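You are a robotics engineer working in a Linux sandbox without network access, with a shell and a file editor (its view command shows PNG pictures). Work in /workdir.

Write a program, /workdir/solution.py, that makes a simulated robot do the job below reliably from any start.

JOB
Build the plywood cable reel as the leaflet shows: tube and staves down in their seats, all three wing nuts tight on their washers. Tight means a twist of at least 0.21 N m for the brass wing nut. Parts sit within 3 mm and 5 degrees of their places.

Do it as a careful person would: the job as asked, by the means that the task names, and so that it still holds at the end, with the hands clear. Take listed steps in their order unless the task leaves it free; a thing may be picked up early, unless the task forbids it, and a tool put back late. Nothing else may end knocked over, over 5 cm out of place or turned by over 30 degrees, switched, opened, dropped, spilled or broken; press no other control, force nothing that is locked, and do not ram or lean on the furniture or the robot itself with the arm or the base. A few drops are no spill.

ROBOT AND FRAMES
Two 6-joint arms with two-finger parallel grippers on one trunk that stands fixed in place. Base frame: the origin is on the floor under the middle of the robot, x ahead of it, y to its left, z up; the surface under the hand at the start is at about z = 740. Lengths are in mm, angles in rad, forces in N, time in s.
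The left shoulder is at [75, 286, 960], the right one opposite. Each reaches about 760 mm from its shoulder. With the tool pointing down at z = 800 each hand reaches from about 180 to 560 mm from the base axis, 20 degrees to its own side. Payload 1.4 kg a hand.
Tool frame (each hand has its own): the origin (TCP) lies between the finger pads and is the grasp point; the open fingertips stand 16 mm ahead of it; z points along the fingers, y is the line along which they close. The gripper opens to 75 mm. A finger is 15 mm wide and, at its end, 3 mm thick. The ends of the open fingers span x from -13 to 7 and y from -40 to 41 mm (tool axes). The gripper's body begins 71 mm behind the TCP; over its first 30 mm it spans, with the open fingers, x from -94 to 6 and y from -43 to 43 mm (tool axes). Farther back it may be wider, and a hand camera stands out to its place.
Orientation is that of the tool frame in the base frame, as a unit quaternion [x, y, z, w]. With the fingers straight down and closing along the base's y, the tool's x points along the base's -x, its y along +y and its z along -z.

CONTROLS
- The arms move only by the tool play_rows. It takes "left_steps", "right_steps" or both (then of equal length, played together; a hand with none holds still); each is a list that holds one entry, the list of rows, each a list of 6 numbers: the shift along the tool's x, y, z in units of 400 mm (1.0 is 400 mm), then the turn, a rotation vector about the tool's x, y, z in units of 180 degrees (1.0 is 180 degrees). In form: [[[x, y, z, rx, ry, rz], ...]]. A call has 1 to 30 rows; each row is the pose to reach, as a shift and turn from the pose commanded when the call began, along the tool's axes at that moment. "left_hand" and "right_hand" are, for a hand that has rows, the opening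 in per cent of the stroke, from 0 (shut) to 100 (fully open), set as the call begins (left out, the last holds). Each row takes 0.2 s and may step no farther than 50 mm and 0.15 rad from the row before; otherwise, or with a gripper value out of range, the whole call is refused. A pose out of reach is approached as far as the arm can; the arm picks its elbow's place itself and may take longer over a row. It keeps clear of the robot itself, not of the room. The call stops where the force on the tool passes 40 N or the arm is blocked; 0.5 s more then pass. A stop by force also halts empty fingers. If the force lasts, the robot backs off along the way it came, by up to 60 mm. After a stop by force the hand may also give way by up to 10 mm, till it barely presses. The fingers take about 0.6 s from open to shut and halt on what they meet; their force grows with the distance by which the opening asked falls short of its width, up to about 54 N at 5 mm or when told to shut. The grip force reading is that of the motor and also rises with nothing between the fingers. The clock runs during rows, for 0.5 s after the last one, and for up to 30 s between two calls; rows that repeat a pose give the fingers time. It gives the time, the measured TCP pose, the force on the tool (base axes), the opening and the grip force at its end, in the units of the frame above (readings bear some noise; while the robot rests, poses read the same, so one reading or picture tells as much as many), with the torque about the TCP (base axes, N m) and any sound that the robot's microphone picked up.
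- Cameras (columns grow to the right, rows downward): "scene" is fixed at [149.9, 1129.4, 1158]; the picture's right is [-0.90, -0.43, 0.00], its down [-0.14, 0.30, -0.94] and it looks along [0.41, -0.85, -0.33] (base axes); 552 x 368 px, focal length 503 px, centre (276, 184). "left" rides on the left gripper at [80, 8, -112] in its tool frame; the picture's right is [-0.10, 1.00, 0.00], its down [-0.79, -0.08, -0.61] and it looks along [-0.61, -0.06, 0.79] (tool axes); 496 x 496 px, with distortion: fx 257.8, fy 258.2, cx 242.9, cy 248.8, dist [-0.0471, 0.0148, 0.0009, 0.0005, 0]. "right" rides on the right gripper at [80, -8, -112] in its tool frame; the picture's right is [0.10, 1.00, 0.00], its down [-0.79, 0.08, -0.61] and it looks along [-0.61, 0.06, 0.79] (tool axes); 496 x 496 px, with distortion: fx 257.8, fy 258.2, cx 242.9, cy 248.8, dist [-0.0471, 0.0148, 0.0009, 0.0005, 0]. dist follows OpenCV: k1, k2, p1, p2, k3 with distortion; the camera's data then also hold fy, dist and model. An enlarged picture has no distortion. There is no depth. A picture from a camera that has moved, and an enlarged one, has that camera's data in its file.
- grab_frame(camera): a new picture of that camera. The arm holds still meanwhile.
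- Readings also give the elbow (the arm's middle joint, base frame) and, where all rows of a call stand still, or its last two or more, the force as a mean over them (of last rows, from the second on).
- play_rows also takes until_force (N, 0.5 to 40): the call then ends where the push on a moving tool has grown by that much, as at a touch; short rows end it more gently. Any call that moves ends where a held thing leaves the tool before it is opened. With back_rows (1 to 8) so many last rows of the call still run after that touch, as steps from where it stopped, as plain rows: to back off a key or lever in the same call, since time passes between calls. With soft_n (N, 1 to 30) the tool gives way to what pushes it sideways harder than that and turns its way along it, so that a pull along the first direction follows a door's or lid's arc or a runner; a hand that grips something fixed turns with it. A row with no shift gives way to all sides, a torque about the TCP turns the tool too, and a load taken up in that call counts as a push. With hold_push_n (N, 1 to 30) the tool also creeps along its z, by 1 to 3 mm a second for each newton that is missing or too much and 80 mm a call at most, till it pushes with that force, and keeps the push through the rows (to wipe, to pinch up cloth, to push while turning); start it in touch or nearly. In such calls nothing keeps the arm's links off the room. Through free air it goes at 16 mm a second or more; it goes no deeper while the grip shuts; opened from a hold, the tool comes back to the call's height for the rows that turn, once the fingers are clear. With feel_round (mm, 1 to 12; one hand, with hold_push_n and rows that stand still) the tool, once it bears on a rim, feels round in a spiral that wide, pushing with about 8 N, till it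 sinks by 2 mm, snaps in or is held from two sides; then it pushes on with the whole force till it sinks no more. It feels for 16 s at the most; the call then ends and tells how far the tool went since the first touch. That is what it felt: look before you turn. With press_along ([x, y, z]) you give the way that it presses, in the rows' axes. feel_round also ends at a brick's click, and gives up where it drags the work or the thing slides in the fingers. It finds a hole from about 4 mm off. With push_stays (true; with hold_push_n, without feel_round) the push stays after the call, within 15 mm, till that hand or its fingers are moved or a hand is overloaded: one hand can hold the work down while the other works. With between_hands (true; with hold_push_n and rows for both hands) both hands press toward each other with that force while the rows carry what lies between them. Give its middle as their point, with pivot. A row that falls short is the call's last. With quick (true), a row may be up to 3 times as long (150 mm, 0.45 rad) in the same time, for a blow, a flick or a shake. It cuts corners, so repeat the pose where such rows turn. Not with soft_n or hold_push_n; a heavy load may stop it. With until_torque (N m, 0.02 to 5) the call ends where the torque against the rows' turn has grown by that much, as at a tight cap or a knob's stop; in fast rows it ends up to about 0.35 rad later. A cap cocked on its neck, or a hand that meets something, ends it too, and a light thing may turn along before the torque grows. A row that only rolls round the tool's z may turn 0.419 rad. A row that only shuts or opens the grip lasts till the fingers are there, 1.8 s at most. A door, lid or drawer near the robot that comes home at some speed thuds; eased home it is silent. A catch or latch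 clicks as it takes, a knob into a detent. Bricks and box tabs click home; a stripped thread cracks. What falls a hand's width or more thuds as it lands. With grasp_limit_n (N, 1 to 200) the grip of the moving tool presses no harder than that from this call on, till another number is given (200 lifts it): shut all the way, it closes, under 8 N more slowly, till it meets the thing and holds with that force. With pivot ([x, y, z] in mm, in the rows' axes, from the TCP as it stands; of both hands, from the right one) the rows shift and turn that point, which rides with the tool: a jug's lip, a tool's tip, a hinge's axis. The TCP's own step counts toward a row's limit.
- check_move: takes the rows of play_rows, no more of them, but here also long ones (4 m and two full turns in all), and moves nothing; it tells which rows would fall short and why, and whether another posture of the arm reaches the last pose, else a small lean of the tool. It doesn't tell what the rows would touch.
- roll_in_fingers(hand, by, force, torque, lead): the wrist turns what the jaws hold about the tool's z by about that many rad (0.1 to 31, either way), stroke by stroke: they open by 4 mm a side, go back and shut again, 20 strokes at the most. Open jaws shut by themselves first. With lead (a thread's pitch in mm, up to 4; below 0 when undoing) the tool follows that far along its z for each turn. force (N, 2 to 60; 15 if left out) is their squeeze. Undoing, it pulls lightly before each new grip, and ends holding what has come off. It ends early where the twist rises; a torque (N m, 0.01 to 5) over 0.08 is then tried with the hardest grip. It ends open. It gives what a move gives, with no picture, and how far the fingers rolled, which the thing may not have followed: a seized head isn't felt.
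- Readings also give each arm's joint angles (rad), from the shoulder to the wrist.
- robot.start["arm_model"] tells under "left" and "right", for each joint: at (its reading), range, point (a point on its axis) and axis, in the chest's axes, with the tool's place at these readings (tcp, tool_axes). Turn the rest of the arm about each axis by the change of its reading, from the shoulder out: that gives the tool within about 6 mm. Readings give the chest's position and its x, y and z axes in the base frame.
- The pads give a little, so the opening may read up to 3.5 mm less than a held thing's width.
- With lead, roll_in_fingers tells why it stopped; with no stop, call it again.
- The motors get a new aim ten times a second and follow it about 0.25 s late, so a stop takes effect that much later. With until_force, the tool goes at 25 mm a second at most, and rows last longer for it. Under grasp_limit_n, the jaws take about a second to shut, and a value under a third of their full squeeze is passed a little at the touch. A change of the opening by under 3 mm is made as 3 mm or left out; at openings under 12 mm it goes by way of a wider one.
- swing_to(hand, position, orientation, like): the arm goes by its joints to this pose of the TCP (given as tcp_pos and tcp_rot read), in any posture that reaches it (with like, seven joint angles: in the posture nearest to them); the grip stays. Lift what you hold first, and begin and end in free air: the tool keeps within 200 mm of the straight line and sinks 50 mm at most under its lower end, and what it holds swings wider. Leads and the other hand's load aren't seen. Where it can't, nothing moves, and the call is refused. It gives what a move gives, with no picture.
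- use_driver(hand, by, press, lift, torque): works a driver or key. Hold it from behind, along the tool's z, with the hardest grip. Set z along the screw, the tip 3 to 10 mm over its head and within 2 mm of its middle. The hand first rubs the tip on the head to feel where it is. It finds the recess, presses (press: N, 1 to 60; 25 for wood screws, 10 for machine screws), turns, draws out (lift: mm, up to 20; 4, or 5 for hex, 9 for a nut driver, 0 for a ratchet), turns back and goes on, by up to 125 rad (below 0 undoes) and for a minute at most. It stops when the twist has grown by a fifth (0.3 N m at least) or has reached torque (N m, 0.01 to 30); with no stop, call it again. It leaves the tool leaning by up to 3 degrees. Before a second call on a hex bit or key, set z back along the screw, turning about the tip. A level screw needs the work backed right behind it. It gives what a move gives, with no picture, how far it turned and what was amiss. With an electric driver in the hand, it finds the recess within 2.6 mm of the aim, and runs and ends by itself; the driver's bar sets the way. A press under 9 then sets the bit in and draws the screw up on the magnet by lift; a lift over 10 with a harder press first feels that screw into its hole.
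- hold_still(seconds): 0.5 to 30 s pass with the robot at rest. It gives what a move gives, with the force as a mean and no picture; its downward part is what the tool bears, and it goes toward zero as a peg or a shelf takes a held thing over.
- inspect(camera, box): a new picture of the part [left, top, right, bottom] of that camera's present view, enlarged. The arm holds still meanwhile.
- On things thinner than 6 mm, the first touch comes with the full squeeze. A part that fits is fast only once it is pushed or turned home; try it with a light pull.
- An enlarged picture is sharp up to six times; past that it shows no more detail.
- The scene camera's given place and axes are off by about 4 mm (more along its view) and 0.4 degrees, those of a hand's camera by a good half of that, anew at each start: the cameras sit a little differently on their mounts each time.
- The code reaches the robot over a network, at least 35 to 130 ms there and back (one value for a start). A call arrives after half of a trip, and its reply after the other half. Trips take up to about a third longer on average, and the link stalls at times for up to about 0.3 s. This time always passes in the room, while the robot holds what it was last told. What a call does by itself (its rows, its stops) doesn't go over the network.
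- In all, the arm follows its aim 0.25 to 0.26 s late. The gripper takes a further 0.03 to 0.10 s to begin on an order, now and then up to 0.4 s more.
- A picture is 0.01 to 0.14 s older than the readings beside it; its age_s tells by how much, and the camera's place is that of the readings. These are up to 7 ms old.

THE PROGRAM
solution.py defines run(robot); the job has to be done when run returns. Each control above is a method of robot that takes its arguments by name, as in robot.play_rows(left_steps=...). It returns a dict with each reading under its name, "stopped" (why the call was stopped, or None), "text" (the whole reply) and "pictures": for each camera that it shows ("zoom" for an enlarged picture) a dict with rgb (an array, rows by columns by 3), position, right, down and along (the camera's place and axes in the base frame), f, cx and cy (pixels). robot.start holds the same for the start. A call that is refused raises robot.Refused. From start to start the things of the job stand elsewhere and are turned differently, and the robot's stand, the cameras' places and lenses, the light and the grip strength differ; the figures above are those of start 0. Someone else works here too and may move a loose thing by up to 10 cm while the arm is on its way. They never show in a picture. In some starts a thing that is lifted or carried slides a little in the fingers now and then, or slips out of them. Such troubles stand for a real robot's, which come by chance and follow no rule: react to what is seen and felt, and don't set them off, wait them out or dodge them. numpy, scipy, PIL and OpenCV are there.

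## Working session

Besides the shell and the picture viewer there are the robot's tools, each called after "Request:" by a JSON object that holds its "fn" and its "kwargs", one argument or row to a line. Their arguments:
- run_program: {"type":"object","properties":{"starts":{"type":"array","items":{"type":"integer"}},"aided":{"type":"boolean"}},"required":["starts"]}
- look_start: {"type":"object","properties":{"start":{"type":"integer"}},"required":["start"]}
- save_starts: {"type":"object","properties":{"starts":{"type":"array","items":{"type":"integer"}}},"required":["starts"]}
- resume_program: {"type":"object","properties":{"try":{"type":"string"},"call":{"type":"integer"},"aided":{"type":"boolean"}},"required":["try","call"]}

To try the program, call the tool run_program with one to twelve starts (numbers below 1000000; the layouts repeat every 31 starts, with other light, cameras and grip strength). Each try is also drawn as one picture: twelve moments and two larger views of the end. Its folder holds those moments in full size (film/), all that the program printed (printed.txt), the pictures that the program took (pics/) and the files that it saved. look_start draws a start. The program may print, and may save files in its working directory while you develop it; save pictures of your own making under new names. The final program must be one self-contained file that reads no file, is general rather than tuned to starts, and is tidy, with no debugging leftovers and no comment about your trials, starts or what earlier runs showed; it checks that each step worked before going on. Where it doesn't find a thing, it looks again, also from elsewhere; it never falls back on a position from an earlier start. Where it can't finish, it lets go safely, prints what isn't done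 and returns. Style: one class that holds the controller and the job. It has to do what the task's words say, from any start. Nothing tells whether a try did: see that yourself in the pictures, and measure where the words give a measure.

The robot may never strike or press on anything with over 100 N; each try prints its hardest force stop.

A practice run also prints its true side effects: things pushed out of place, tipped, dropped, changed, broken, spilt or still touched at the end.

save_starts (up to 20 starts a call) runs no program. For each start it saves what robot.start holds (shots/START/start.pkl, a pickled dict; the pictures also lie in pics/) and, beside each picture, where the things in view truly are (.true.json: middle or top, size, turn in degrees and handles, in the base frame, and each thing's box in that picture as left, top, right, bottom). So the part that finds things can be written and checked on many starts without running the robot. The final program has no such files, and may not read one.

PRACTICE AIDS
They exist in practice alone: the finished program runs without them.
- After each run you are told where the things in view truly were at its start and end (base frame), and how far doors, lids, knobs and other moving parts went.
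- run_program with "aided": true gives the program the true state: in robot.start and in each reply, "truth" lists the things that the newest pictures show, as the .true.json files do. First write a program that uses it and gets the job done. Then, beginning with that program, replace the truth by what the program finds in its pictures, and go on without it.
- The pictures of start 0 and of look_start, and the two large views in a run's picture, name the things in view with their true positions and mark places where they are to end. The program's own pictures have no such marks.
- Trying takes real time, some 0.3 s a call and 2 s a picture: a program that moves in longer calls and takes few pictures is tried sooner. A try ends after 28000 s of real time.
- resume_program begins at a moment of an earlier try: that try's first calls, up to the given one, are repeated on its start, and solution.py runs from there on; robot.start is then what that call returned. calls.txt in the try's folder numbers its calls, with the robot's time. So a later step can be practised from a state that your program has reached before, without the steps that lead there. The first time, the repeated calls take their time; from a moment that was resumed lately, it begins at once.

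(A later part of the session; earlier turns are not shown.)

Request:
{"fn": "run_program", "kwargs": {
  "starts": [4],
  "aided": true
}}

```text
start 4: the program ran to its end; ended at 1 s after 8 calls; force stops 0; side effects: none; picture: runs/003_start4/film.png
truly, at the start (base frame, mm): bottom flange with tie rods middle [521.0, 208.0, 820.0], turned -92.0 degrees; arbor tube middle [722.0, 321.0, 808.0], turned 149.0 degrees; drum stave middle [353.0, -242.0, 803.0], turned -174.0 degrees; drum stave middle [465.0, -264.0, 803.0], turned 21.0 degrees; drum stave middle [656.0, -222.0, 803.0], turned -33.0 degrees; top flange middle [556.0, 589.0, 768.0], turned 37.0 degrees; hub plate middle [613.0, -52.0, 748.0], turned -97.0 degrees; wide washer middle [482.0, 28.0, 757.0], turned -86.0 degrees; wide washer middle [485.0, -16.0, 757.0], turned -86.0 degrees; brass wing nut middle [324.0, 83.0, 745.0], turned -106.0 degrees; brass wing nut middle [566.0, -199.0, 745.0], turned -100.0 degrees; brass wing nut middle [337.0, -20.0, 745.0], turned -125.0 degrees; hardware board middle [450.0, -19.0, 748.0], turned -86.0 degrees
truly, at the end (base frame, mm): bottom flange with tie rods middle [521.0, 208.0, 820.0], turned -92.0 degrees; arbor tube middle [722.0, 321.0, 808.0], turned 149.0 degrees; drum stave middle [353.0, -242.0, 803.0], turned -174.0 degrees; drum stave middle [465.0, -264.0, 803.0], turned 21.0 degrees; drum stave middle [656.0, -222.0, 803.0], turned -33.0 degrees; top flange middle [556.0, 589.0, 768.0], turned 37.0 degrees; hub plate middle [613.0, -52.0, 748.0], turned -97.0 degrees; wide washer middle [482.0, 28.0, 757.0], turned -86.0 degrees; wide washer middle [485.0, -16.0, 757.0], turned -86.0 degrees; wide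 washer middle [488.0, -60.0, 757.0], turned -86.0 degrees; brass wing nut middle [324.0, 83.0, 745.0], turned -106.0 degrees; brass wing nut middle [566.0, -199.0, 745.0], turned -100.0 degrees; brass wing nut middle [337.0, -20.0, 745.0], turned -125.0 degrees; hardware board middle [450.0, -19.0, 748.0], turned -86.0 degrees
.5 None
(368, 552, 3) 2480.5 None
(368, 552, 3) 2480.5 None
(368, 552, 3) 2480.5 None
(368, 552, 3) 1691.2 None
(368, 552, 3) 1860.4 None
(368, 552, 3) 2067.1 None
[{'name': 'bottom flange with tie rods', 'centre': [521.0, 208.0, 820.0], 'size': [268.0, 268.0, 159.0], 'yaw': -92.0, 'tilt': 0, 'foot_top_z': [740.0, 899.0]}, {'name': 'arbor tube', 'centre': [722.0, 321.0, 808.0], 'size': [32.0, 32.0, 136.0], 'yaw': 149.0, 'tilt': 0, 'foot_top_z': [740.0, 876.0]}, {'name': 'drum stave', 'centre': [353.0, -242.0, 803.0], 'size': [40.0, 125.0, 126.0], 'yaw': -174.0, 'tilt': 0, 'foot_top_z': [740.0, 866.0]}, {'name': 'drum stave', 'centre': [465.0, -264.0, 803.0], 'size': [40.0, 125.0, 126.0], 'yaw': 21.0, 'tilt': 0, 'foot_top_z': [740.0, 866.0]}, {'name': 'drum stave', 'centre': [656.0, -222.0, 803.0], 'size': [40.0, 125.0, 126.0], 'yaw': -33.0, 'tilt': 0, 'foot_top_z': [740.0, 866.0]}, {'name': 'top flange', 'centre': [556.0, 589.0, 768.0], 'size': [268.0, 268.0, 18.0], 'yaw': 37.0, 'tilt': 0, 'foot_top_z': [759.0, 777.0]}, {'name': 'hub plate', 'centre': [613.0, -52.0, 748.0], 'size': [122.0, 124.0, 16.0], 'yaw': -97.0, 'tilt': 0, 'foot_top_z': [740.0, 756.0]}, {'name': 'wide washer', 'centre': [482.0, 28.0, 757.0], 'size': [23.0, 22.0, 2.0], 'yaw': -86.0, 'tilt': 0, 'foot_top_z': [756.0, 758.0]}, {'name': 'wide washer', 'centre': [485.0, -16.0, 757.0], 'size': [23.0, 22.0, 2.0], 'yaw': -86.0, 'tilt': 0, 'foot_top_z': [756.0, 758.0]}, {'name': 'brass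 wing nut', 'centre': [324.0, 83.0, 745.0], 'size': [33.0, 14.0, 18.0], 'yaw': -106.0, 'tilt': 113, 'foot_top_z': [735.0, 755.0]}, {'name': 'brass wing nut', 'centre': [566.0, -199.0, 745.0], 'size': [33.0, 14.0, 18.0], 'yaw': -100.0, 'tilt': 113, 'foot_top_z': [735.0, 755.0]}, {'name': 'brass wing nut', 'centre': [337.0, -20.0, 745.0], 'size': [33.0, 14.0, 18.0], 'yaw': -125.0, 'tilt': 113, 'foot_top_z': [735.0, 755.0]}, {'name': 'hardware board', 'centre': [450.0, -19.0, 748.0], 'size': [130.0, 130.0, 16.0], 'yaw': -86.0, 'tilt': 0, 'foot_top_z': [740.0, 756.0]}]
['Refused', '__class__', '__delattr__', '__dict__', '__dir__', '__doc__', '__eq__', '__firstlineno__', '__format__', '__ge__', '__getattr__', '__getattribute__', '__getstate__', '__gt__', '__hash__', '__init__', '__init_subclass__', '__le__', '__lt__', '__module__', '__ne__', '__new__', '__reduce__', '__reduce_ex__', '__repr__', '__setattr__', '__sizeof__', '__static_attributes__', '__str__', '__subclasshook__', '__weakref__', '_answer', '_n', 'start']
```

```bash
cd /workdir; ls -R runs | head -60; cat runs/003_start4/calls.txt; head -c 1500 runs/003_start4/printed.txt; python3 -c "
import cv2,numpy as np,glob
fs=sorted(glob.glob('runs/003_start4/pics/*zoom*.png'));print(fs)
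ims=[cv2.imread(f) for f in fs]
g=np.vstack([np.hstack(ims[r*3:r*3+3]+[ims[0]*0]*(3-len(ims[r*3:r*3+3]))) for r in range(3)])
cv2.imwrite('v/a.png',g)"
```

```text
runs:
003_start4

runs/003_start4:
calls.txt
film
film.png
pics
printed.txt
solution.py

runs/003_start4/film:
00_0s.png
01_0s.png
02_0s.png
03_0s.png
04_0s.png
05_0s.png
06_1s.png
07_1s.png
08_1s.png
09_1s.png
10_1s.png
11_1s.png

runs/003_start4/pics:
000_left.json
000_left.png
000_right.json
000_right.png
000_scene.json
000_scene.png
001_zoom.json
001_zoom.png
002_zoom.json
002_zoom.png
003_zoom.json
003_zoom.png
004_zoom.json
004_zoom.png
005_zoom.json
005_zoom.png
006_zoom.json
006_zoom.png
007_zoom.json
007_zoom.png
008_zoom.json
008_zoom.png
1 0.1 s inspect
2 0.1 s inspect
3 0.2 s inspect
4 0.3 s inspect
5 0.4 s inspect
6 0.5 s inspect
7 0.6 s inspect
8 0.6 s inspect
2.45 times; it has an f, cx and cy of its own
dict_keys(['stopped', 'text', '2.45 times; it has an f, cx and cy of its own', 'truth', 'pictures']) dict_keys(['position', 'right', 'down', 'along', 'f', 'cx', 'cy', 'age_s', 'rgb']) (368, 552, 3)
(368, 552, 3) 2480.5 None
(368, 552, 3) 2480.5 None
(368, 552, 3) 2480.5 None
(368, 552, 3) 2480.5 None
(368, 552, 3) 1691.2 None
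(368, 552, 3) 1860.4 None
(368, 552, 3) 2067.1 None
[{'name': 'bottom flange with tie rods', 'centre': [521.0, 208.0, 820.0], 'size': [268.0, 268.0, 159.0], 'yaw': -92.0, 'tilt': 0, 'foot_top_z': [740.0, 899.0]}, {'name': 'arbor tube', 'centre': [722.0, 321.0, 808.0], 'size': [32.0, 32.0, 136.0], 'yaw': 149.0, 'tilt': 0, 'foot_top_z': [740.0, 876.0]}, {'name': 'drum stave', 'centre': [353.0, -242.0, 803.0], 'size': [40.0, 125.0, 126.0], 'yaw': -174.0, 'tilt': 0, 'foot_top_z': [740.0, 866.0]}, {'name': 'drum stave', 'centre': [465.0, -264.0, 803.0], 'size': [40.0, 125.0, 126.0], 'yaw': 21.0, 'tilt': 0, 'foot_top_z': [740.0, 866.0]}, {'name': 'drum stave', 'centre': [656.0, -222.0, 803.0], 'size': [40.0, 125.0, 126.0], 'yaw': -33.0, 'tilt': 0, 'foot_top_z': [740.0, 866.0]}, {'name': 'top flange', 'centre': [556.0, 589.0, 768.0], 'size': [268.0, 268.0, 18.0], 'yaw': 37.0, 'tilt': 0, 'foot_top_z': [759.0, 777.0]}, {'name': 'hub plate', 'centre': [613.0, -52.0, 748.0], 'size': [122.0, 124.0, 16.0], 'yaw': -97.0, 'tilt': 0, 'foot_top_z': [740.0, 756.0]}, {'name': 'wide washer', 'centre': [482.0, 28.0, 757.0], 'size['runs/003_start4/pics/001_zoom.png', 'runs/003_start4/pics/002_zoom.png', 'runs/003_start4/pics/003_zoom.png', 'runs/003_start4/pics/004_zoom.png', 'runs/003_start4/pics/005_zoom.png', 'runs/003_start4/pics/006_zoom.png', 'runs/003_start4/pics/007_zoom.png', 'runs/003_start4/pics/008_zoom.png']
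```

View /workdir/v/a.png

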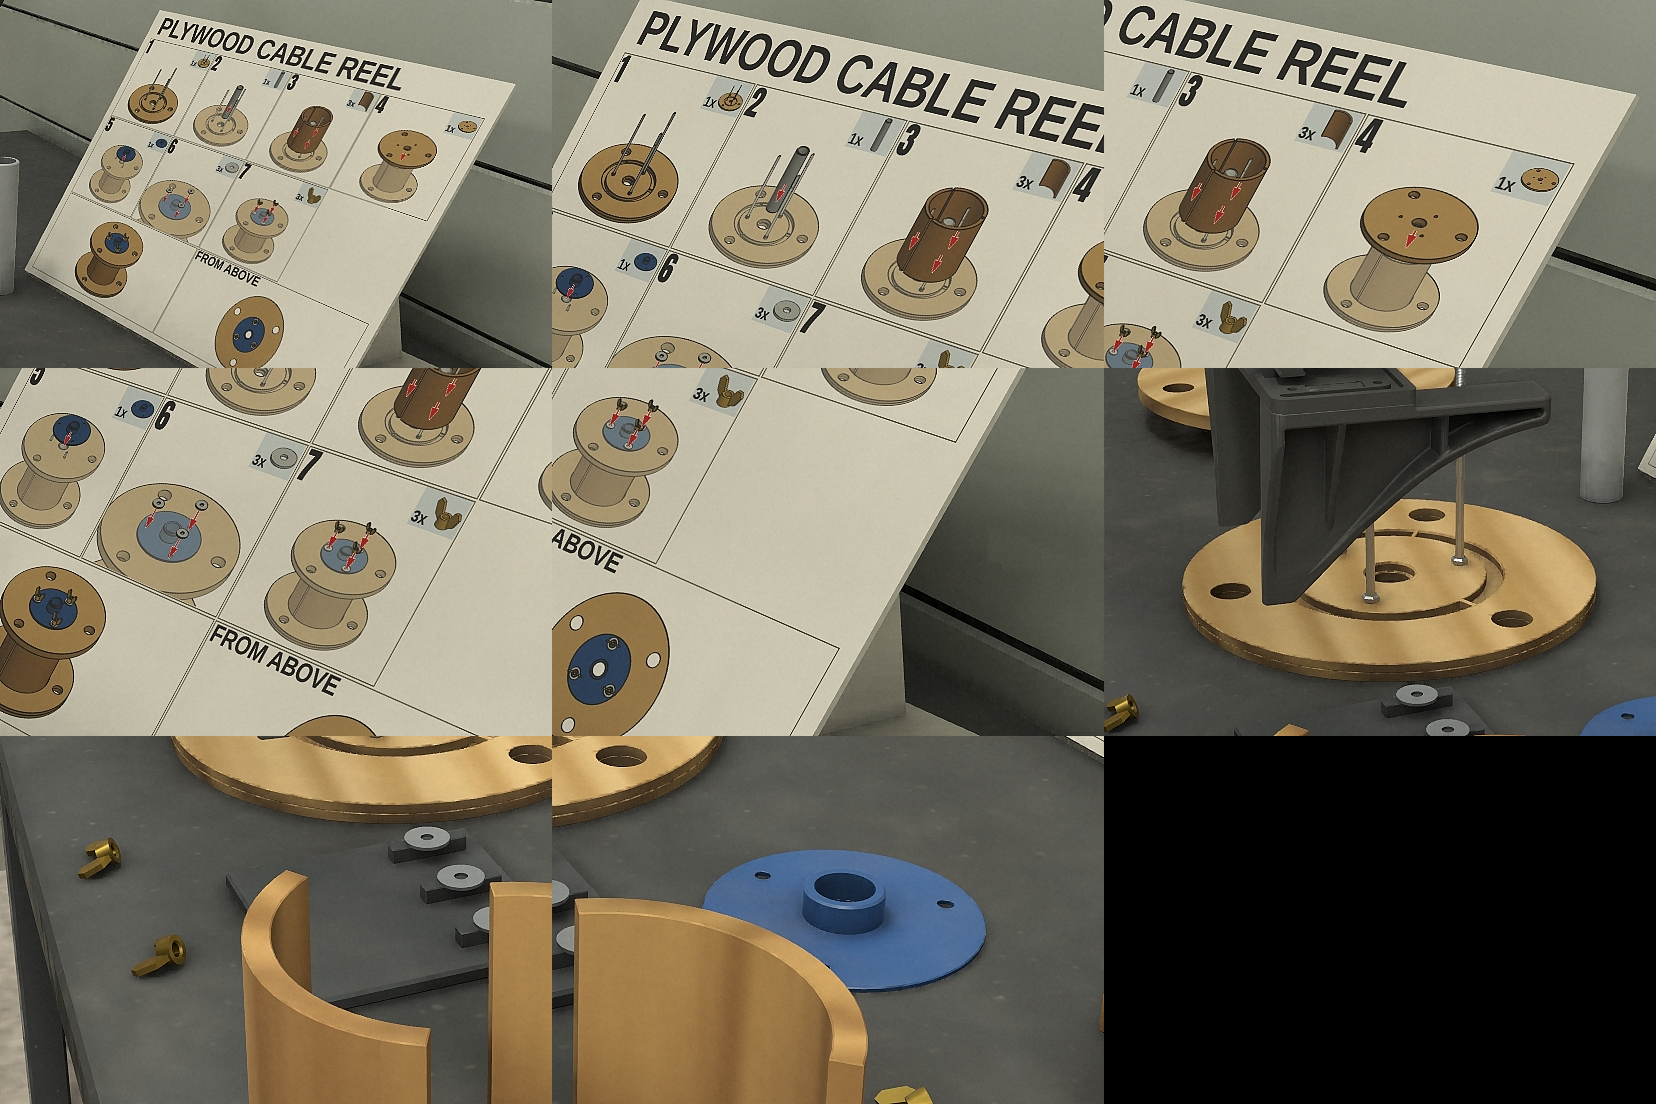

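View /workdir/runs/003_start4/film.png

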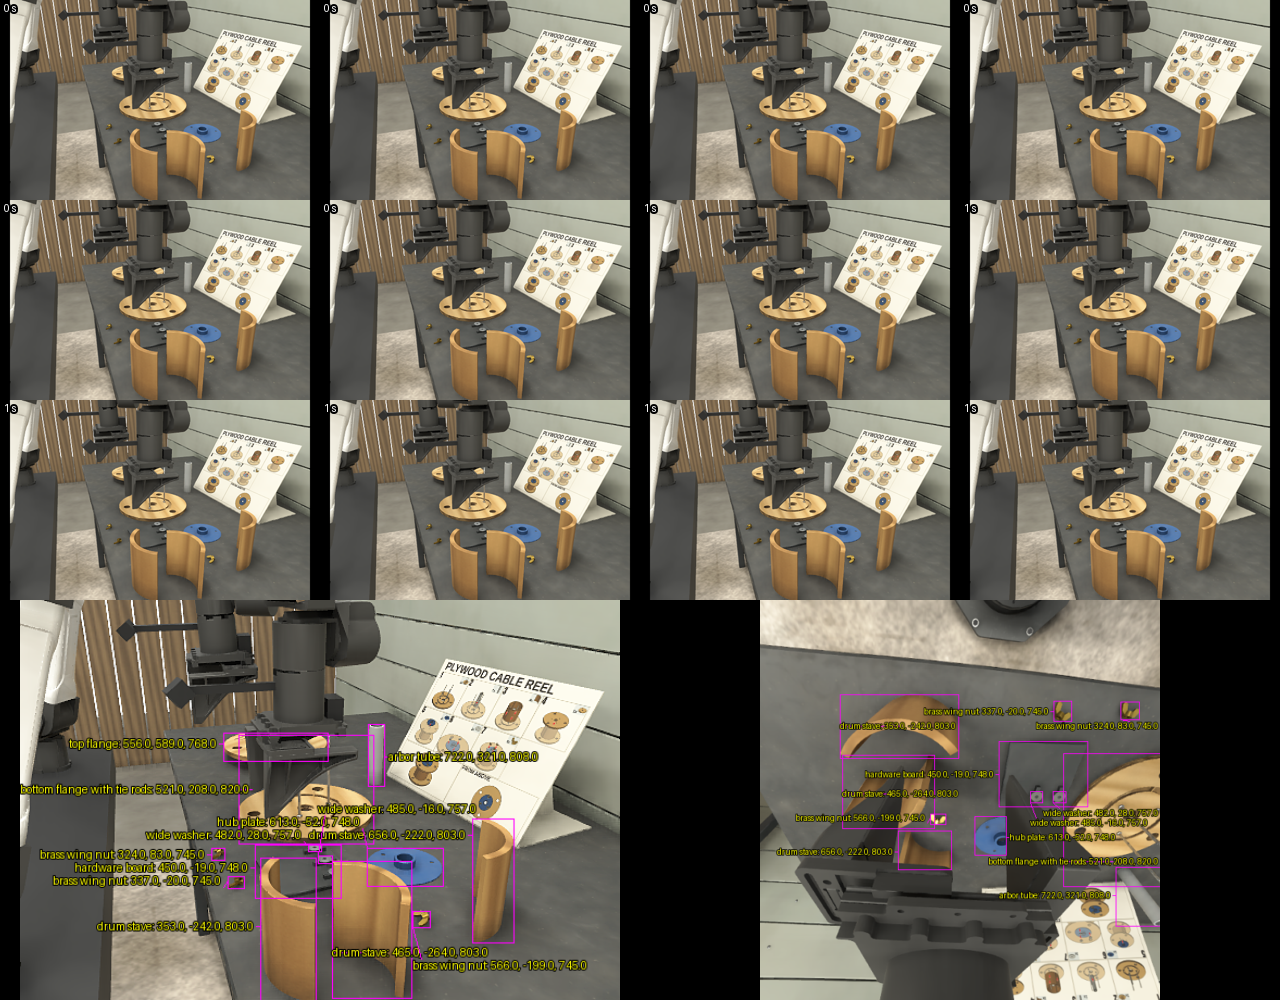

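```bash
cd /workdir; cat > kin0.py <<'EOF'
import pickle,numpy as np
from scipy.spatial.transform import Rotation as Rot
np.set_printoptions(precision=3,suppress=True,linewidth=200)
def zero(m):
    # bring the model to a reference reading
    q0=np.array(m['at']);P=np.array(m['point'],float);A=np.array(m['axis'],float)
    ref=np.array([0,0,0,np.pi/2,0,np.pi/2,0])
    R=np.eye(3);t=np.zeros(3);PP=[];AA=[]
    for i in range(7):
        if i==2: continue
        PP.append(R@P[i]+t);AA.append(R@A[i])
        a=A[i]/np.linalg.norm(A[i]);Ri=Rot.from_rotvec(a*(ref[i]-q0[i])).as_matrix()
        t=R@(P[i]-Ri@P[i])+t;R=R@Ri
    return np.array(PP),np.array(AA),R@np.array(m['tcp'])+t,R@np.array(m['tool_axes']).T
for s in (0,5,9):
    st=pickle.load(open(f'shots/{s}/start.pkl','rb'))
    for h in('left','right'):
        P,A,t,R=zero(st['arm_model'][h]);print(s,h);print(np.c_[P,A]);print(t,R.T.ravel())
EOF
python3 kin0.py
```

```text
0 left
[[ 60.    300.    -40.9     0.      0.     -1.   ]
 [ 80.026 299.988   0.      0.      1.      0.   ]
 [ 79.999 299.924 263.992   0.      1.      0.   ]
 [325.054 299.967 323.973   0.      1.      0.   ]
 [399.068 299.964 363.434   0.     -0.      1.   ]
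 [434.355 299.973 323.873  -1.      0.      0.   ]]
[565.373 299.985 279.917] [-0. -0. -1.  0.  1.  0.  1. -0. -0.]
0 right
[[  60.    -300.     -40.9      0.       0.       1.   ]
 [  79.972 -299.988    0.       0.       1.       0.   ]
 [  79.993 -299.987  263.981    0.       1.      -0.   ]
 [ 325.041 -299.965  324.008    0.       1.      -0.   ]
 [ 399.052 -299.972  363.488   -0.       0.      -1.   ]
 [ 434.343 -300.021  324.022    1.      -0.      -0.   ]]
[ 565.352 -300.075  279.93 ] [-0. -0. -1.  0.  1. -0.  1. -0. -0.]
5 left
[[ 60.    300.    -40.9     0.      0.     -1.   ]
 [ 79.953 299.987   0.     -0.      1.      0.   ]
 [ 79.941 299.988 264.017  -0.      1.     -0.   ]
 [324.948 299.999 324.047  -0.      1.     -0.   ]
 [398.927 300.011 363.633  -0.     -0.      1.   ]
 [434.25  300.016 324.069  -1.     -0.     -0.   ]]
[565.293 299.996 280.078] [ 0. -0. -1. -0.  1.  0.  1.  0.  0.]
5 right
[[  60.    -300.     -40.9      0.       0.       1.   ]
 [  79.961 -299.989    0.      -0.       1.       0.   ]
 [  79.991 -299.93   264.027   -0.       1.      -0.   ]
 [ 324.96  -299.951  323.944   -0.       1.      -0.   ]
 [ 398.971 -299.992  363.526    0.      -0.      -1.   ]
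 [ 434.267 -300.032  323.975    1.       0.      -0.   ]]
[ 565.235 -300.043  279.961] [-0.  0. -1.  0.  1. -0.  1.  0. -0.]
9 left
[[ 60.    300.    -40.9     0.      0.     -1.   ]
 [ 79.953 299.974  -0.      0.      1.      0.   ]
 [ 80.013 300.01  263.961   0.      1.      0.   ]
 [324.966 299.973 324.021   0.      1.     -0.   ]
 [399.07  299.98  363.572   0.     -0.      1.   ]
 [434.269 299.989 324.029  -1.     -0.      0.   ]]
[565.271 299.995 280.016] [-0. -0. -1.  0.  1. -0.  1.  0. -0.]
9 right
[[  60.    -300.     -40.9      0.       0.       1.   ]
 [  80.024 -299.967    0.      -0.       1.       0.   ]
 [  80.019 -299.996  264.014   -0.       1.      -0.   ]
 [ 324.965 -299.914  324.082   -0.       1.      -0.   ]
 [ 399.051 -299.939  363.626    0.       0.      -1.   ]
 [ 434.265 -300.003  324.099    1.       0.       0.   ]]
[ 565.28  -299.983  280.145] [ 0.  0. -1. -0.  1.  0.  1.  0.  0.]
```

```bash
cd /workdir; cat > solution.py <<'EOF'
import time,numpy as np
def run(robot):
    def call(name,**k):
        t=time.time()
        r=getattr(robot,name)(**k)
        print('>>',name,{a:(b if a[-5:]!='steps' else b[0][-1]) for a,b in k.items()},'%.2f s'%(time.time()-t),list(r.get('pictures',{}).keys()))
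        print(r['text'])
        return r
    r=call('hold_still',seconds=1)
    r=call('play_rows',left_steps=[[[0,0,0.02*(i+1),0,0,0] for i in range(2)]])
    r=call('play_rows',left_steps=[[[0,0,0,0,0,0]]],right_steps=[[[0,0,0,0,0,0]]],left_hand=50)
    r=call('check_move',left_steps=[[[0,0,-0.5,0,0,0]]])
    r=call('grab_frame',camera='left')
    r=call('inspect',camera='left',box=[0,0,496,496])
    print({k:v for k,v in r['pictures']['zoom'].items() if k!='rgb'},r['pictures']['zoom']['rgb'].shape)
    r=call('inspect',camera='left',box=[300,200,400,300])
    print({k:v for k,v in r['pictures']['zoom'].items() if k!='rgb'},r['pictures']['zoom']['rgb'].shape)
    r=call('inspect',camera='left',box=[300,200,340,220])
    print({k:v for k,v in r['pictures']['zoom'].items() if k!='rgb'},r['pictures']['zoom']['rgb'].shape)
    r=call('swing_to',hand='left',position=[420,208,1000],orientation=[0,1,0,0])
    r=call('grab_frame',camera='left')
    print(r.get('truth'))
EOF
```

```text
(no output)
```

Request:
{"fn": "run_program", "kwargs": {
  "starts": [4],
  "aided": true
}}

```text
start 4: the program crashed; ended at 4 s after 9 calls; force stops 0; side effects: none; picture: runs/004_start4/film.png
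truly, at the start (base frame, mm): bottom flange with tie rods middle [521.0, 208.0, 820.0], turned -92.0 degrees; arbor tube middle [722.0, 321.0, 808.0], turned 149.0 degrees; drum stave middle [353.0, -242.0, 803.0], turned -174.0 degrees; drum stave middle [465.0, -264.0, 803.0], turned 21.0 degrees; drum stave middle [656.0, -222.0, 803.0], turned -33.0 degrees; top flange middle [556.0, 589.0, 768.0], turned 37.0 degrees; hub plate middle [613.0, -52.0, 748.0], turned -97.0 degrees; wide washer middle [482.0, 28.0, 757.0], turned -86.0 degrees; wide washer middle [485.0, -16.0, 757.0], turned -86.0 degrees; brass wing nut middle [324.0, 83.0, 745.0], turned -106.0 degrees; brass wing nut middle [566.0, -199.0, 745.0], turned -100.0 degrees; brass wing nut middle [337.0, -20.0, 745.0], turned -125.0 degrees; hardware board middle [450.0, -19.0, 748.0], turned -86.0 degrees
truly, at the end (base frame, mm): bottom flange with tie rods middle [521.0, 208.0, 820.0], turned -92.0 degrees; arbor tube middle [722.0, 321.0, 808.0], turned 149.0 degrees; drum stave middle [353.0, -242.0, 803.0], turned -174.0 degrees; drum stave middle [465.0, -264.0, 803.0], turned 21.0 degrees; drum stave middle [656.0, -222.0, 803.0], turned -33.0 degrees; top flange middle [556.0, 589.0, 768.0], turned 37.0 degrees; hub plate middle [613.0, -52.0, 748.0], turned -97.0 degrees; wide washer middle [482.0, 28.0, 757.0], turned -86.0 degrees; wide washer middle [485.0, -16.0, 757.0], turned -86.0 degrees; wide washer middle [488.0, -60.0, 757.0], turned -86.0 degrees; brass wing nut middle [324.0, 83.0, 745.0], turned -106.0 degrees; brass wing nut middle [566.0, -199.0, 745.0], turned -100.0 degrees; brass wing nut middle [337.0, -20.0, 745.0], turned -125.0 degrees; hardware board middle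 [450.0, -19.0, 748.0], turned -86.0 degrees
0.19, -0.07, 0.24]
right_ft_torque: [0.01, 0.03, -0.01]
right_opening: 75.0
right_grip_force: 0.1
right_joint angles: [0.339, 0.319, 0.0, 1.552, 1.269, 1.559, 0.33]
right_elbow: [156.8, -265.9, 1211.1]
left joints allow a turn about the tool's z of: [2.793, -1.396]
right joints allow a turn about the tool's z of: [1.745, -2.443]
chest position: [-0.1, -0.0, 960.1]
chest axes: [[1.0, 0.0, 0.0], [0.0, 1.0, 0.0], [0.0, 0.0, 1.0]]
>> check_move {'left_steps': [0, 0, -0.5, 0, 0, 0]} 0.31 s []
left hand would fall short: row 1 (row 1: joint 4 at its end (1 is at the shoulder); short by 157.0 mm and 0.0 rad; no clear posture reaches the last pose from here)
>> grab_frame {'camera': 'left'} 1.15 s ['left']
taken
>> inspect {'camera': 'left', 'box': [0, 0, 496, 496]} 0.93 s ['zoom']
0.96 times; it has an f, cx and cy of its own
{'position': array([ 233.5,  122.2, 1093.4]), 'right': array([ 0.1086,  0.994 , -0.0088]), 'down': array([ 0.7878, -0.0806,  0.6107]), 'along': array([ 0.6063, -0.0733, -0.7919]), 'f': 248.3, 'cx': 243.4, 'cy': 249.6, 'age_s': 0.08} (496, 496, 3)
>> inspect {'camera': 'left', 'box': [300, 200, 400, 300]} 0.84 s ['zoom']
4.84 times; it has an f, cx and cy of its own
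{'position': array([ 233.5,  122.2, 1093.4]), 'right': array([ 0.1086,  0.994 , -0.0088]), 'down': array([ 0.7878, -0.0806,  0.6107]), 'along': array([ 0.6063, -0.0733, -0.7919]), 'f': 1246.6, 'cx': -276.7, 'cy': 242.6, 'age_s': 0.093} (496, 496, 3)
>> inspect {'camera': 'left', 'box': [300, 200, 340, 220]} 0.84 s ['zoom']
12.23 times; it has an f, cx and cy of its own
{'position': array([ 233.5,  122.2, 1093.4]), 'right': array([ 0.1086,  0.994 , -0.0088]), 'down': array([ 0.7878, -0.0806,  0.6106]), 'along': array([ 0.6063, -0.0733, -0.7919]), 'f': 3152.9, 'cx': -700.7, 'cy': 724.7, 'age_s': 0.083} (496, 496, 3)
Traceback (most recent call last):
  File "solution.py", line 20, in run
    r=call('swing_to',hand='left',position=[420,208,1000],orientation=[0,1,0,0])
  File "solution.py", line 5, in call
    r=getattr(robot,name)(**k)
Refused: it found no way there; nothing moved
```

```bash
cd /workdir; head -80 runs/004_start4/printed.txt; ls runs/004_start4/pics; cat runs/004_start4/calls.txt
```

```text
>> hold_still {'seconds': 1} 2.82 s []
t: 1.6
left_tcp_pos: [312.4, 113.4, 995.6]
left_tcp_rot: [0.005, 1.0, -0.006, -0.001]
left_ft_force: [0.2, 0.1, 0.2]
left_mean force: [-0.07, 0.03, -0.13]
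left_ft_torque: [-0.01, 0.01, -0.01]
left_opening: 75.0
left_grip_force: 0.0
left_joint angles: [0.559, 0.3, 0.0, 1.417, 1.419, 1.56, 0.548]
left_elbow: [143.1, 248.2, 1212.1]
right_tcp_pos: [350.2, -180.6, 955.4]
right_tcp_rot: [-0.004, 1.0, 0.006, -0.001]
right_ft_force: [0.0, 0.4, 0.2]
right_mean force: [-0.01, 0.26, -0.11]
right_ft_torque: [0.01, -0.02, 0.03]
right_opening: 75.0
right_grip_force: 0.0
right_joint angles: [0.339, 0.319, 0.0, 1.552, 1.269, 1.559, 0.33]
right_elbow: [156.8, -265.9, 1211.1]
chest position: [-0.1, -0.0, 960.1]
chest axes: [[1.0, 0.0, 0.0], [0.0, 1.0, 0.0], [0.0, 0.0, 1.0]]
>> play_rows {'left_steps': [0, 0, 0.04, 0, 0, 0]} 2.03 s []
t: 2.5
left_tcp_pos: [310.3, 114.1, 981.4]
left_tcp_rot: [0.005, 1.0, -0.003, -0.006]
left_ft_force: [2.8, -1.9, 2.4]
left_ft_torque: [-0.01, 0.05, 0.0]
left_opening: 75.0
left_grip_force: 0.0
left_joint angles: [0.56, 0.3, 0.0, 1.477, 1.374, 1.56, 0.548]
left_elbow: [143.1, 248.2, 1212.1]
right_tcp_pos: [350.2, -180.6, 955.4]
right_tcp_rot: [-0.004, 1.0, 0.006, -0.001]
right_ft_force: [0.0, 0.2, 0.3]
right_ft_torque: [-0.02, 0.01, 0.02]
right_opening: 75.0
right_grip_force: 0.0
right_joint angles: [0.339, 0.319, 0.0, 1.552, 1.269, 1.559, 0.33]
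right_elbow: [156.8, -265.9, 1211.1]
left joints allow a turn about the tool's z of: [2.793, -1.396]
chest position: [-0.1, -0.0, 960.1]
chest axes: [[1.0, 0.0, 0.0], [0.0, 1.0, 0.0], [0.0, 0.0, 1.0]]
>> play_rows {'left_steps': [0, 0, 0, 0, 0, 0], 'right_steps': [0, 0, 0, 0, 0, 0], 'left_hand': 50} 2.04 s []
t: 3.5
left_tcp_pos: [312.3, 112.8, 981.0]
left_tcp_rot: [0.006, 1.0, -0.005, -0.002]
left_ft_force: [3.7, -1.2, 2.1]
left_mean force: [3.32, -2.15, 2.24]
left_ft_torque: [0.0, 0.03, -0.03]
left_opening: 36.9
left_grip_force: 0.1
left_joint angles: [0.56, 0.3, 0.0, 1.477, 1.363, 1.56, 0.548]
left_elbow: [143.1, 248.2, 1212.1]
right_tcp_pos: [350.2, -180.6, 955.4]
right_tcp_rot: [-0.004, 1.0, 0.006, -0.001]
right_ft_force: [-1.0, 0.8, -0.5]
right_mean force: [0.19, -0.07, 0.24]
right_ft_torque: [0.01, 0.03, -0.01]
right_opening: 75.0
right_grip_force: 0.1
right_joint angles: [0.339, 0.319, 0.0, 1.552, 1.269, 1.559, 0.33]
right_elbow: [156.8, -265.9, 1211.1]
left joints allow a turn about the tool's z of: [2.793, -1.396]
right joints allow a turn about the tool's z of: [1.745, -2.443]
chest position: [-0.1, -0.0, 960.1]
chest axes: [[1.0, 0.0, 0.0], [0.0, 1.0, 0.0], [0.0, 0.0, 1.0]]
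>> check_move {'left_steps': [0, 0, -0.5, 0, 0, 0]} 0.31 s []
left hand would fall short: row 1 (row 1: joint 4 at its end (1 is at the shoulder); short by 157.0 mm and 0.0 rad; no clear posture reaches the last pose from here)
>> grab_frame {'camera': 'left'} 1.15 s ['left']
taken
>> inspect {'camera': 'left', 'box': [0, 0, 496, 496]} 0.93 s ['zoom']
0.96 times; it has an f, cx and cy of its own
{'position': array([ 233.5,  122.2, 1093.4]), 'right': array([ 0.1086,  0.994 , -0.0088]), 'down': array([ 0.7878, -0.0806,  0.6107]), 'along': array([ 0.6063, -0.0733, -0.7919]), 'f': 248.3, 'cx': 243.4, 'cy': 249.6, 'age_s': 0.08} (496, 496, 3)
>> inspect {'camera': 'left', 'box': [300, 200, 400, 300]} 0.84 s ['zoom']
4.84 times; it has an f, cx and cy of its own
{'position': array([ 233.5,  122.2, 1093.4]), 'right': array([ 0.1086,  0.994 , -0.0088]), 'down': array([ 0.7878, -0.0806,  0.6107]), 'along': array([ 0.6063, -0.0733, -0.7919]), 'f': 1246.6, 'cx': -276.7, 'cy': 242.6, 'age_s': 0.093} (496, 496, 3)
>> inspect {'camera': 'left', 'box': [300, 200, 340, 220]} 0.84 s ['zoom']
12.23 times; it has an f, cx and cy of its own
{'position': array([ 233.5,  122.2, 1093.4]), 'right': array([ 0.1086,  0.994 , -0.0088]), 'down': array([ 0.7878, -0.0806,  0.6106]), 'along': array([ 0.6063, -0.0733, -0.7919]), 'f': 3152.9, 'cx': -700.7, 'cy': 724.7, 'age_s': 0.083} (496, 496, 3)
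000_left.json
000_left.png
000_right.json
000_right.png
000_scene.json
000_scene.png
005_left.json
005_left.png
006_zoom.json
006_zoom.png
007_zoom.json
007_zoom.png
008_zoom.json
008_zoom.png
1 1.6 s hold_still
2 2.5 s play_rows
3 3.5 s play_rows
4 3.6 s check_move
5 3.7 s grab_frame
6 3.8 s inspect
7 3.9 s inspect
8 3.9 s inspect
```

```bash
cd /workdir; mkdir -p dev; cat > dev/base.py <<'EOF'
import time, pickle
import numpy as np
from scipy.spatial.transform import Rotation as Rot
np.set_printoptions(precision=3, suppress=True, linewidth=200)
SIDE = {'left': 1, 'right': -1}
LO = np.array([-2.583, -1.536, 0.035, -1.536, 0.035, -2.059])
HI = np.array([3.019, 2.059, 3.054, 1.536, 3.107, 2.059])
def rv(v): return Rot.from_rotvec(v).as_matrix()
def T_(R=None, p=None):
    T = np.eye(4)
    if R is not None: T[:3, :3] = R
    if p is not None: T[:3, 3] = p
    return T
def inv(T): return T_(T[:3, :3].T, -T[:3, :3].T @ T[:3, 3])
def chain(h, q):
    s = SIDE[h]
    P = np.array([[60, 300*s, 960], [80, 300*s, 960], [80, 300*s, 1224], [325, 300*s, 1284], [399, 300*s, 1284], [399, 300*s, 1284.]])
    A = np.array([[0, 0, -s], [0, 1, 0], [0, 1, 0], [0, 1, 0], [0, 0, s], [-s, 0, 0.]])
    d = np.asarray(q) - [0, 0, np.pi/2, 0, np.pi/2, 0]
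    T = np.eye(4); PP = []; AA = []; TT = []
    for i in range(6):
        PP.append(T[:3, :3] @ P[i] + T[:3, 3]); AA.append(T[:3, :3] @ A[i])
        R = rv(A[i]*d[i]); T = T @ T_(R, P[i] - R @ P[i]); TT.append(T)
    return T @ T_(np.array([[0, 0, 1], [0, 1, 0], [-1, 0, 0.]]), [565.3, 300*s, 1240]), np.array(PP), np.array(AA), TT
def fk(h, q): return chain(h, q)[0]
def jac(h, q):
    T, P, A, _ = chain(h, q)
    return np.r_[np.cross(A, T[:3, 3]-P).T, A.T]
def ik(h, T):
    s = SIDE[h]
    x, z = T[:3, 0], T[:3, 2]
    w = T[:3, 3] - 166.3*z - 44*x - [60, 300*s, 960]
    a = np.arctan2(w[1], w[0]); Rz = rv([0, 0, -a])
    z = Rz @ z; x = Rz @ x
    psi = np.arcsin(np.clip(z[1], -1, 1)); phi = np.arctan2(-z[2], z[0])
    r = np.hypot(w[0], w[1]) - 20 - 74*np.cos(phi); hgt = w[2] + 74*np.sin(phi)
    L1, L2 = 264, np.hypot(245, 60); D = np.hypot(r, hgt)
    c = (L1*L1 + D*D - L2*L2)/(2*L1*D)
    if abs(c) > 1: return None
    q2 = np.arctan2(r, hgt) - np.arccos(c)
    fp = np.arctan2(-(hgt - L1*np.cos(q2)), r - L1*np.sin(q2)) + np.arctan2(60, 245)
    xl = (rv([0, phi, 0]) @ rv([0, 0, psi])).T @ x
    roll = np.arctan2(xl[1], -xl[2])
    return np.array([-s*a, q2, fp - q2 + np.pi/2, phi - fp, np.pi/2 + s*psi, -s*roll])
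def ok(q, m=0.02): return q is not None and np.all(q > LO+m) and np.all(q < HI-m)
def tool(p, yaw=0, tilt=0, roll=0):
    """tool pointing down, leaning outward by tilt in the direction yaw, rolled about its z"""
    return T_(rv([0, 0, yaw]) @ rv([0, np.pi - tilt, 0]) @ rv([0, 0, roll]), p)
def rd(r, h):
    return T_(Rot.from_quat(r[h+'_tcp_rot']).as_matrix(), r[h+'_tcp_pos'])
def rq(r, h): return np.delete(np.array(r[h+'_joint angles']), 2)
def row(A, B):
    D = inv(A) @ B
    return list(D[:3, 3]/400) + list(Rot.from_matrix(D[:3, :3]).as_rotvec()/np.pi)
class Dev:
    def __init__(s, robot):
        s.robot = robot; s.r = robot.start; s.log = []; s.n = 0
        s.cmd = {h: rd(s.r, h) for h in SIDE}
    def call(s, name, **k):
        t = time.time(); r = getattr(s.robot, name)(**k); s.n += 1
        if 'left_tcp_pos' in r: s.r = r
        e = {a: b for a, b in r.items() if a != 'pictures'}
        s.log.append(dict(n=s.n, name=name, args=k, r=e, last={a: b for a, b in s.r.items() if a not in ('pictures', 'truth')}, cmd={h: s.cmd[h].copy() for h in SIDE}, dt=time.time()-t))
        if r.get('stopped'): print(s.n, name, 'STOPPED', r['stopped'])
        return r
    def save(s): pickle.dump(s.log, open('log.pkl', 'wb'))
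    def goq(s, tg, n=None, hold=0, **k):
        """joint-space move of one or both hands to commanded joints"""
        q0 = {h: ik(h, s.cmd[h]) for h in tg}
        if n is None:
            n = 1
            while True:
                good = True
                for h in tg:
                    Ts = [fk(h, q0[h] + (tg[h]-q0[h])*i/n) for i in range(n+1)]
                    for a, b in zip(Ts, Ts[1:]):
                        d = np.array(row(a, b))
                        if np.linalg.norm(d[:3])*400 > 45 or np.linalg.norm(d[3:])*np.pi > 0.14: good = False
                if good: break
                n += 1
        st = {h+'_steps': [[row(s.cmd[h], fk(h, q0[h] + (tg[h]-q0[h])*min(1, (i+1)/n))) for i in range(n+hold)]] for h in tg}
        for h in tg: s.cmd[h] = fk(h, tg[h])
        return s.call('play_rows', **st, **k)
    def go(s, hold=0, left=None, right=None, **k):
        tg = {h: ik(h, T) for h, T in (('left', left), ('right', right)) if T is not None}
        for h in list(tg):
            if not ok(tg[h]): print('unreachable', h, tg[h]); del tg[h]
        if tg: return s.goq(tg, hold=hold, **k)
    def truth(s, name):
        return [t for t in s.robot.start['truth'] if t['name'].startswith(name)]
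def aim(h, p):
    return np.arctan2(p[1]-300*SIDE[h], p[0]-60)
EOF
python3 - <<'EOF'
import sys; sys.path.insert(0,'/workdir/dev')
from base import *
st=pickle.load(open('/workdir/shots/4/start.pkl','rb'))
for h in SIDE:
    q=rq(st,h); print(q, ik(h,rd(st,h)), fk(h,q)[:3,3], st[h+'_tcp_pos'])
    q=np.array([.3,.5,1.4,.6,1.0,1.2]); print(ik(h,fk(h,q)))
for roll in (0,1.5):
  for tilt in (-20,-10,0,5,10,20,30,45,60,75,90):
    out=[]
    for z in (750,800,860,900,920,950,1000,1050,1100):
        rs=[r for r in range(100,850,5) if ok(ik('left',tool([60+r,300,z],0,np.radians(tilt),roll)),0.03)]
        out.append(f'{z}:{rs[0]}-{rs[-1]}' if rs else f'{z}:none')
    print(roll,tilt,' '.join(out))
EOF
```

```text
[0.559 0.3   1.417 1.421 1.56  0.548] [0.558 0.301 1.415 1.421 1.561 0.548] [311.782 113.341 995.7  ] [312.4, 113.6, 995.6]
[0.3 0.5 1.4 0.6 1.  1.2]
[0.34  0.319 1.552 1.269 1.56  0.33 ] [0.34  0.319 1.552 1.269 1.561 0.332] [ 350.047 -180.373  955.345] [350.1, -180.5, 955.4]
[0.3 0.5 1.4 0.6 1.  1.2]
0 -20 750:100-405 800:100-390 860:100-355 900:100-320 920:100-295 950:100-240 1000:none 1050:none 1100:none
0 -10 750:100-450 800:100-440 860:100-415 900:100-390 920:100-370 950:100-330 1000:none 1050:none 1100:none
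0 0 750:100-490 800:100-485 860:100-470 900:100-450 920:100-435 950:100-410 1000:110-340 1050:none 1100:none
0 5 750:100-510 800:100-505 860:100-490 900:100-475 920:100-465 950:100-440 1000:100-385 1050:none 1100:none
0 10 750:105-530 800:100-525 860:100-510 900:100-500 920:100-490 950:100-470 1000:100-430 1050:165-345 1100:none
0 20 750:150-575 800:110-570 860:100-555 900:100-540 920:100-535 950:100-520 1000:100-490 1050:115-445 1100:210-345
0 30 750:195-615 800:165-610 860:100-600 900:100-585 920:100-580 950:100-565 1000:100-540 1050:100-505 1100:135-455
0 45 750:255-670 800:245-670 860:135-665 900:120-655 920:105-645 950:100-635 1000:100-615 1050:100-585 1100:100-545
0 60 750:330-715 800:300-720 860:280-715 900:185-710 920:175-705 950:160-700 1000:125-680 1050:125-655 1100:125-625
0 75 750:475-745 800:430-750 860:335-755 900:325-755 920:310-750 950:220-745 1000:195-735 1050:160-715 1100:150-695
0 90 750:590-745 800:570-760 860:525-770 900:475-775 920:440-775 950:350-775 1000:300-765 1050:225-755 1100:190-740
1.5 -20 750:100-435 800:100-420 860:100-385 900:100-340 920:100-310 950:120-235 1000:none 1050:none 1100:none
1.5 -10 750:100-485 800:100-475 860:100-450 900:100-420 920:100-400 950:100-360 1000:none 1050:none 1100:none
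1.5 0 750:100-530 800:100-525 860:100-505 900:100-485 920:100-475 950:100-450 1000:145-380 1050:none 1100:none
1.5 5 750:120-550 800:100-545 860:100-530 900:100-515 920:100-505 950:100-485 1000:125-430 1050:none 1100:none
1.5 10 750:140-570 800:100-565 860:100-550 900:100-540 920:100-530 950:100-515 1000:110-475 1050:185-400 1100:none
1.5 20 750:185-610 800:155-605 860:100-595 900:100-585 920:100-575 950:100-565 1000:100-535 1050:140-495 1100:215-420
1.5 30 750:225-650 800:210-645 860:100-640 900:100-625 920:100-620 950:100-610 1000:105-585 1050:125-555 1100:155-510
1.5 45 750:270-700 800:275-700 860:100-695 900:100-685 920:110-680 950:120-675 1000:125-655 1050:135-630 1100:145-595
1.5 60 750:100-730 800:100-735 860:100-740 900:100-735 920:125-730 950:140-725 1000:145-710 1050:150-695 1100:155-665
1.5 75 750:100-745 800:100-755 860:100-760 900:100-765 920:100-765 950:150-760 1000:160-755 1050:165-740 1100:165-720
1.5 90 750:600-730 800:585-750 860:560-765 900:525-770 920:505-770 950:460-770 1000:340-770 1050:225-765 1100:190-750
```

```bash
cd /workdir; cat > dev/e1.py <<'EOF'
def run(robot):
    d = Dev(robot); t0=time.time(); print('start',t0)
    rng = np.random.default_rng(1)
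    c = np.array(d.truth('bottom')[0]['centre']); tf = np.array(d.truth('top')[0]['centre'])
    hb = np.array(d.truth('hardware')[0]['centre'])
    def over(h, p, back, z, tilt=0, roll=0):
        a = aim(h, p); r = np.hypot(p[0]-60, p[1]-300*SIDE[h])-back
        return tool([60+r*np.cos(a), 300*SIDE[h]+r*np.sin(a), z], a, np.radians(tilt), roll)
    d.go(left=over('left', c, 60, 945, 0), right=over('right', hb, 40, 930, 0))
    d.call('grab_frame', camera='left'); d.call('grab_frame', camera='right')
    d.call('inspect', camera='left', box=[150,80,330,260]); d.call('inspect', camera='right', box=[170,80,310,220])
    # small steps
    for k in range(14):
        L = d.cmd['left'].copy(); R = d.cmd['right'].copy()
        v = [[1,0,0],[1,0,0],[1,0,0],[-1,0,0],[-1,0,0],[-1,0,0],[0,1,0],[0,1,0],[0,-1,0],[0,-1,0],[0,0,-1],[0,0,-1],[0,0,1],[0,0,1]][k]
        L[:3,3] += np.array(v)*2; R[:3,3] += np.array(v)*4
        d.go(left=L, right=R)
    d.call('hold_still', seconds=1)
    d.go(left=over('left', tf, 130, 960, 0), right=over('right', [450,-250], 60, 960, 0), left_hand=0)
    d.go(left=over('left', tf, 110, 880, 0))
    d.call('grab_frame', camera='left'); d.call('grab_frame', camera='right')
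    d.call('inspect', camera='left', box=[150,80,330,260])
    d.save(); print('end',time.time(), time.time()-t0)
EOF
cat dev/base.py dev/e1.py > solution.py
```

```text
(no output)
```

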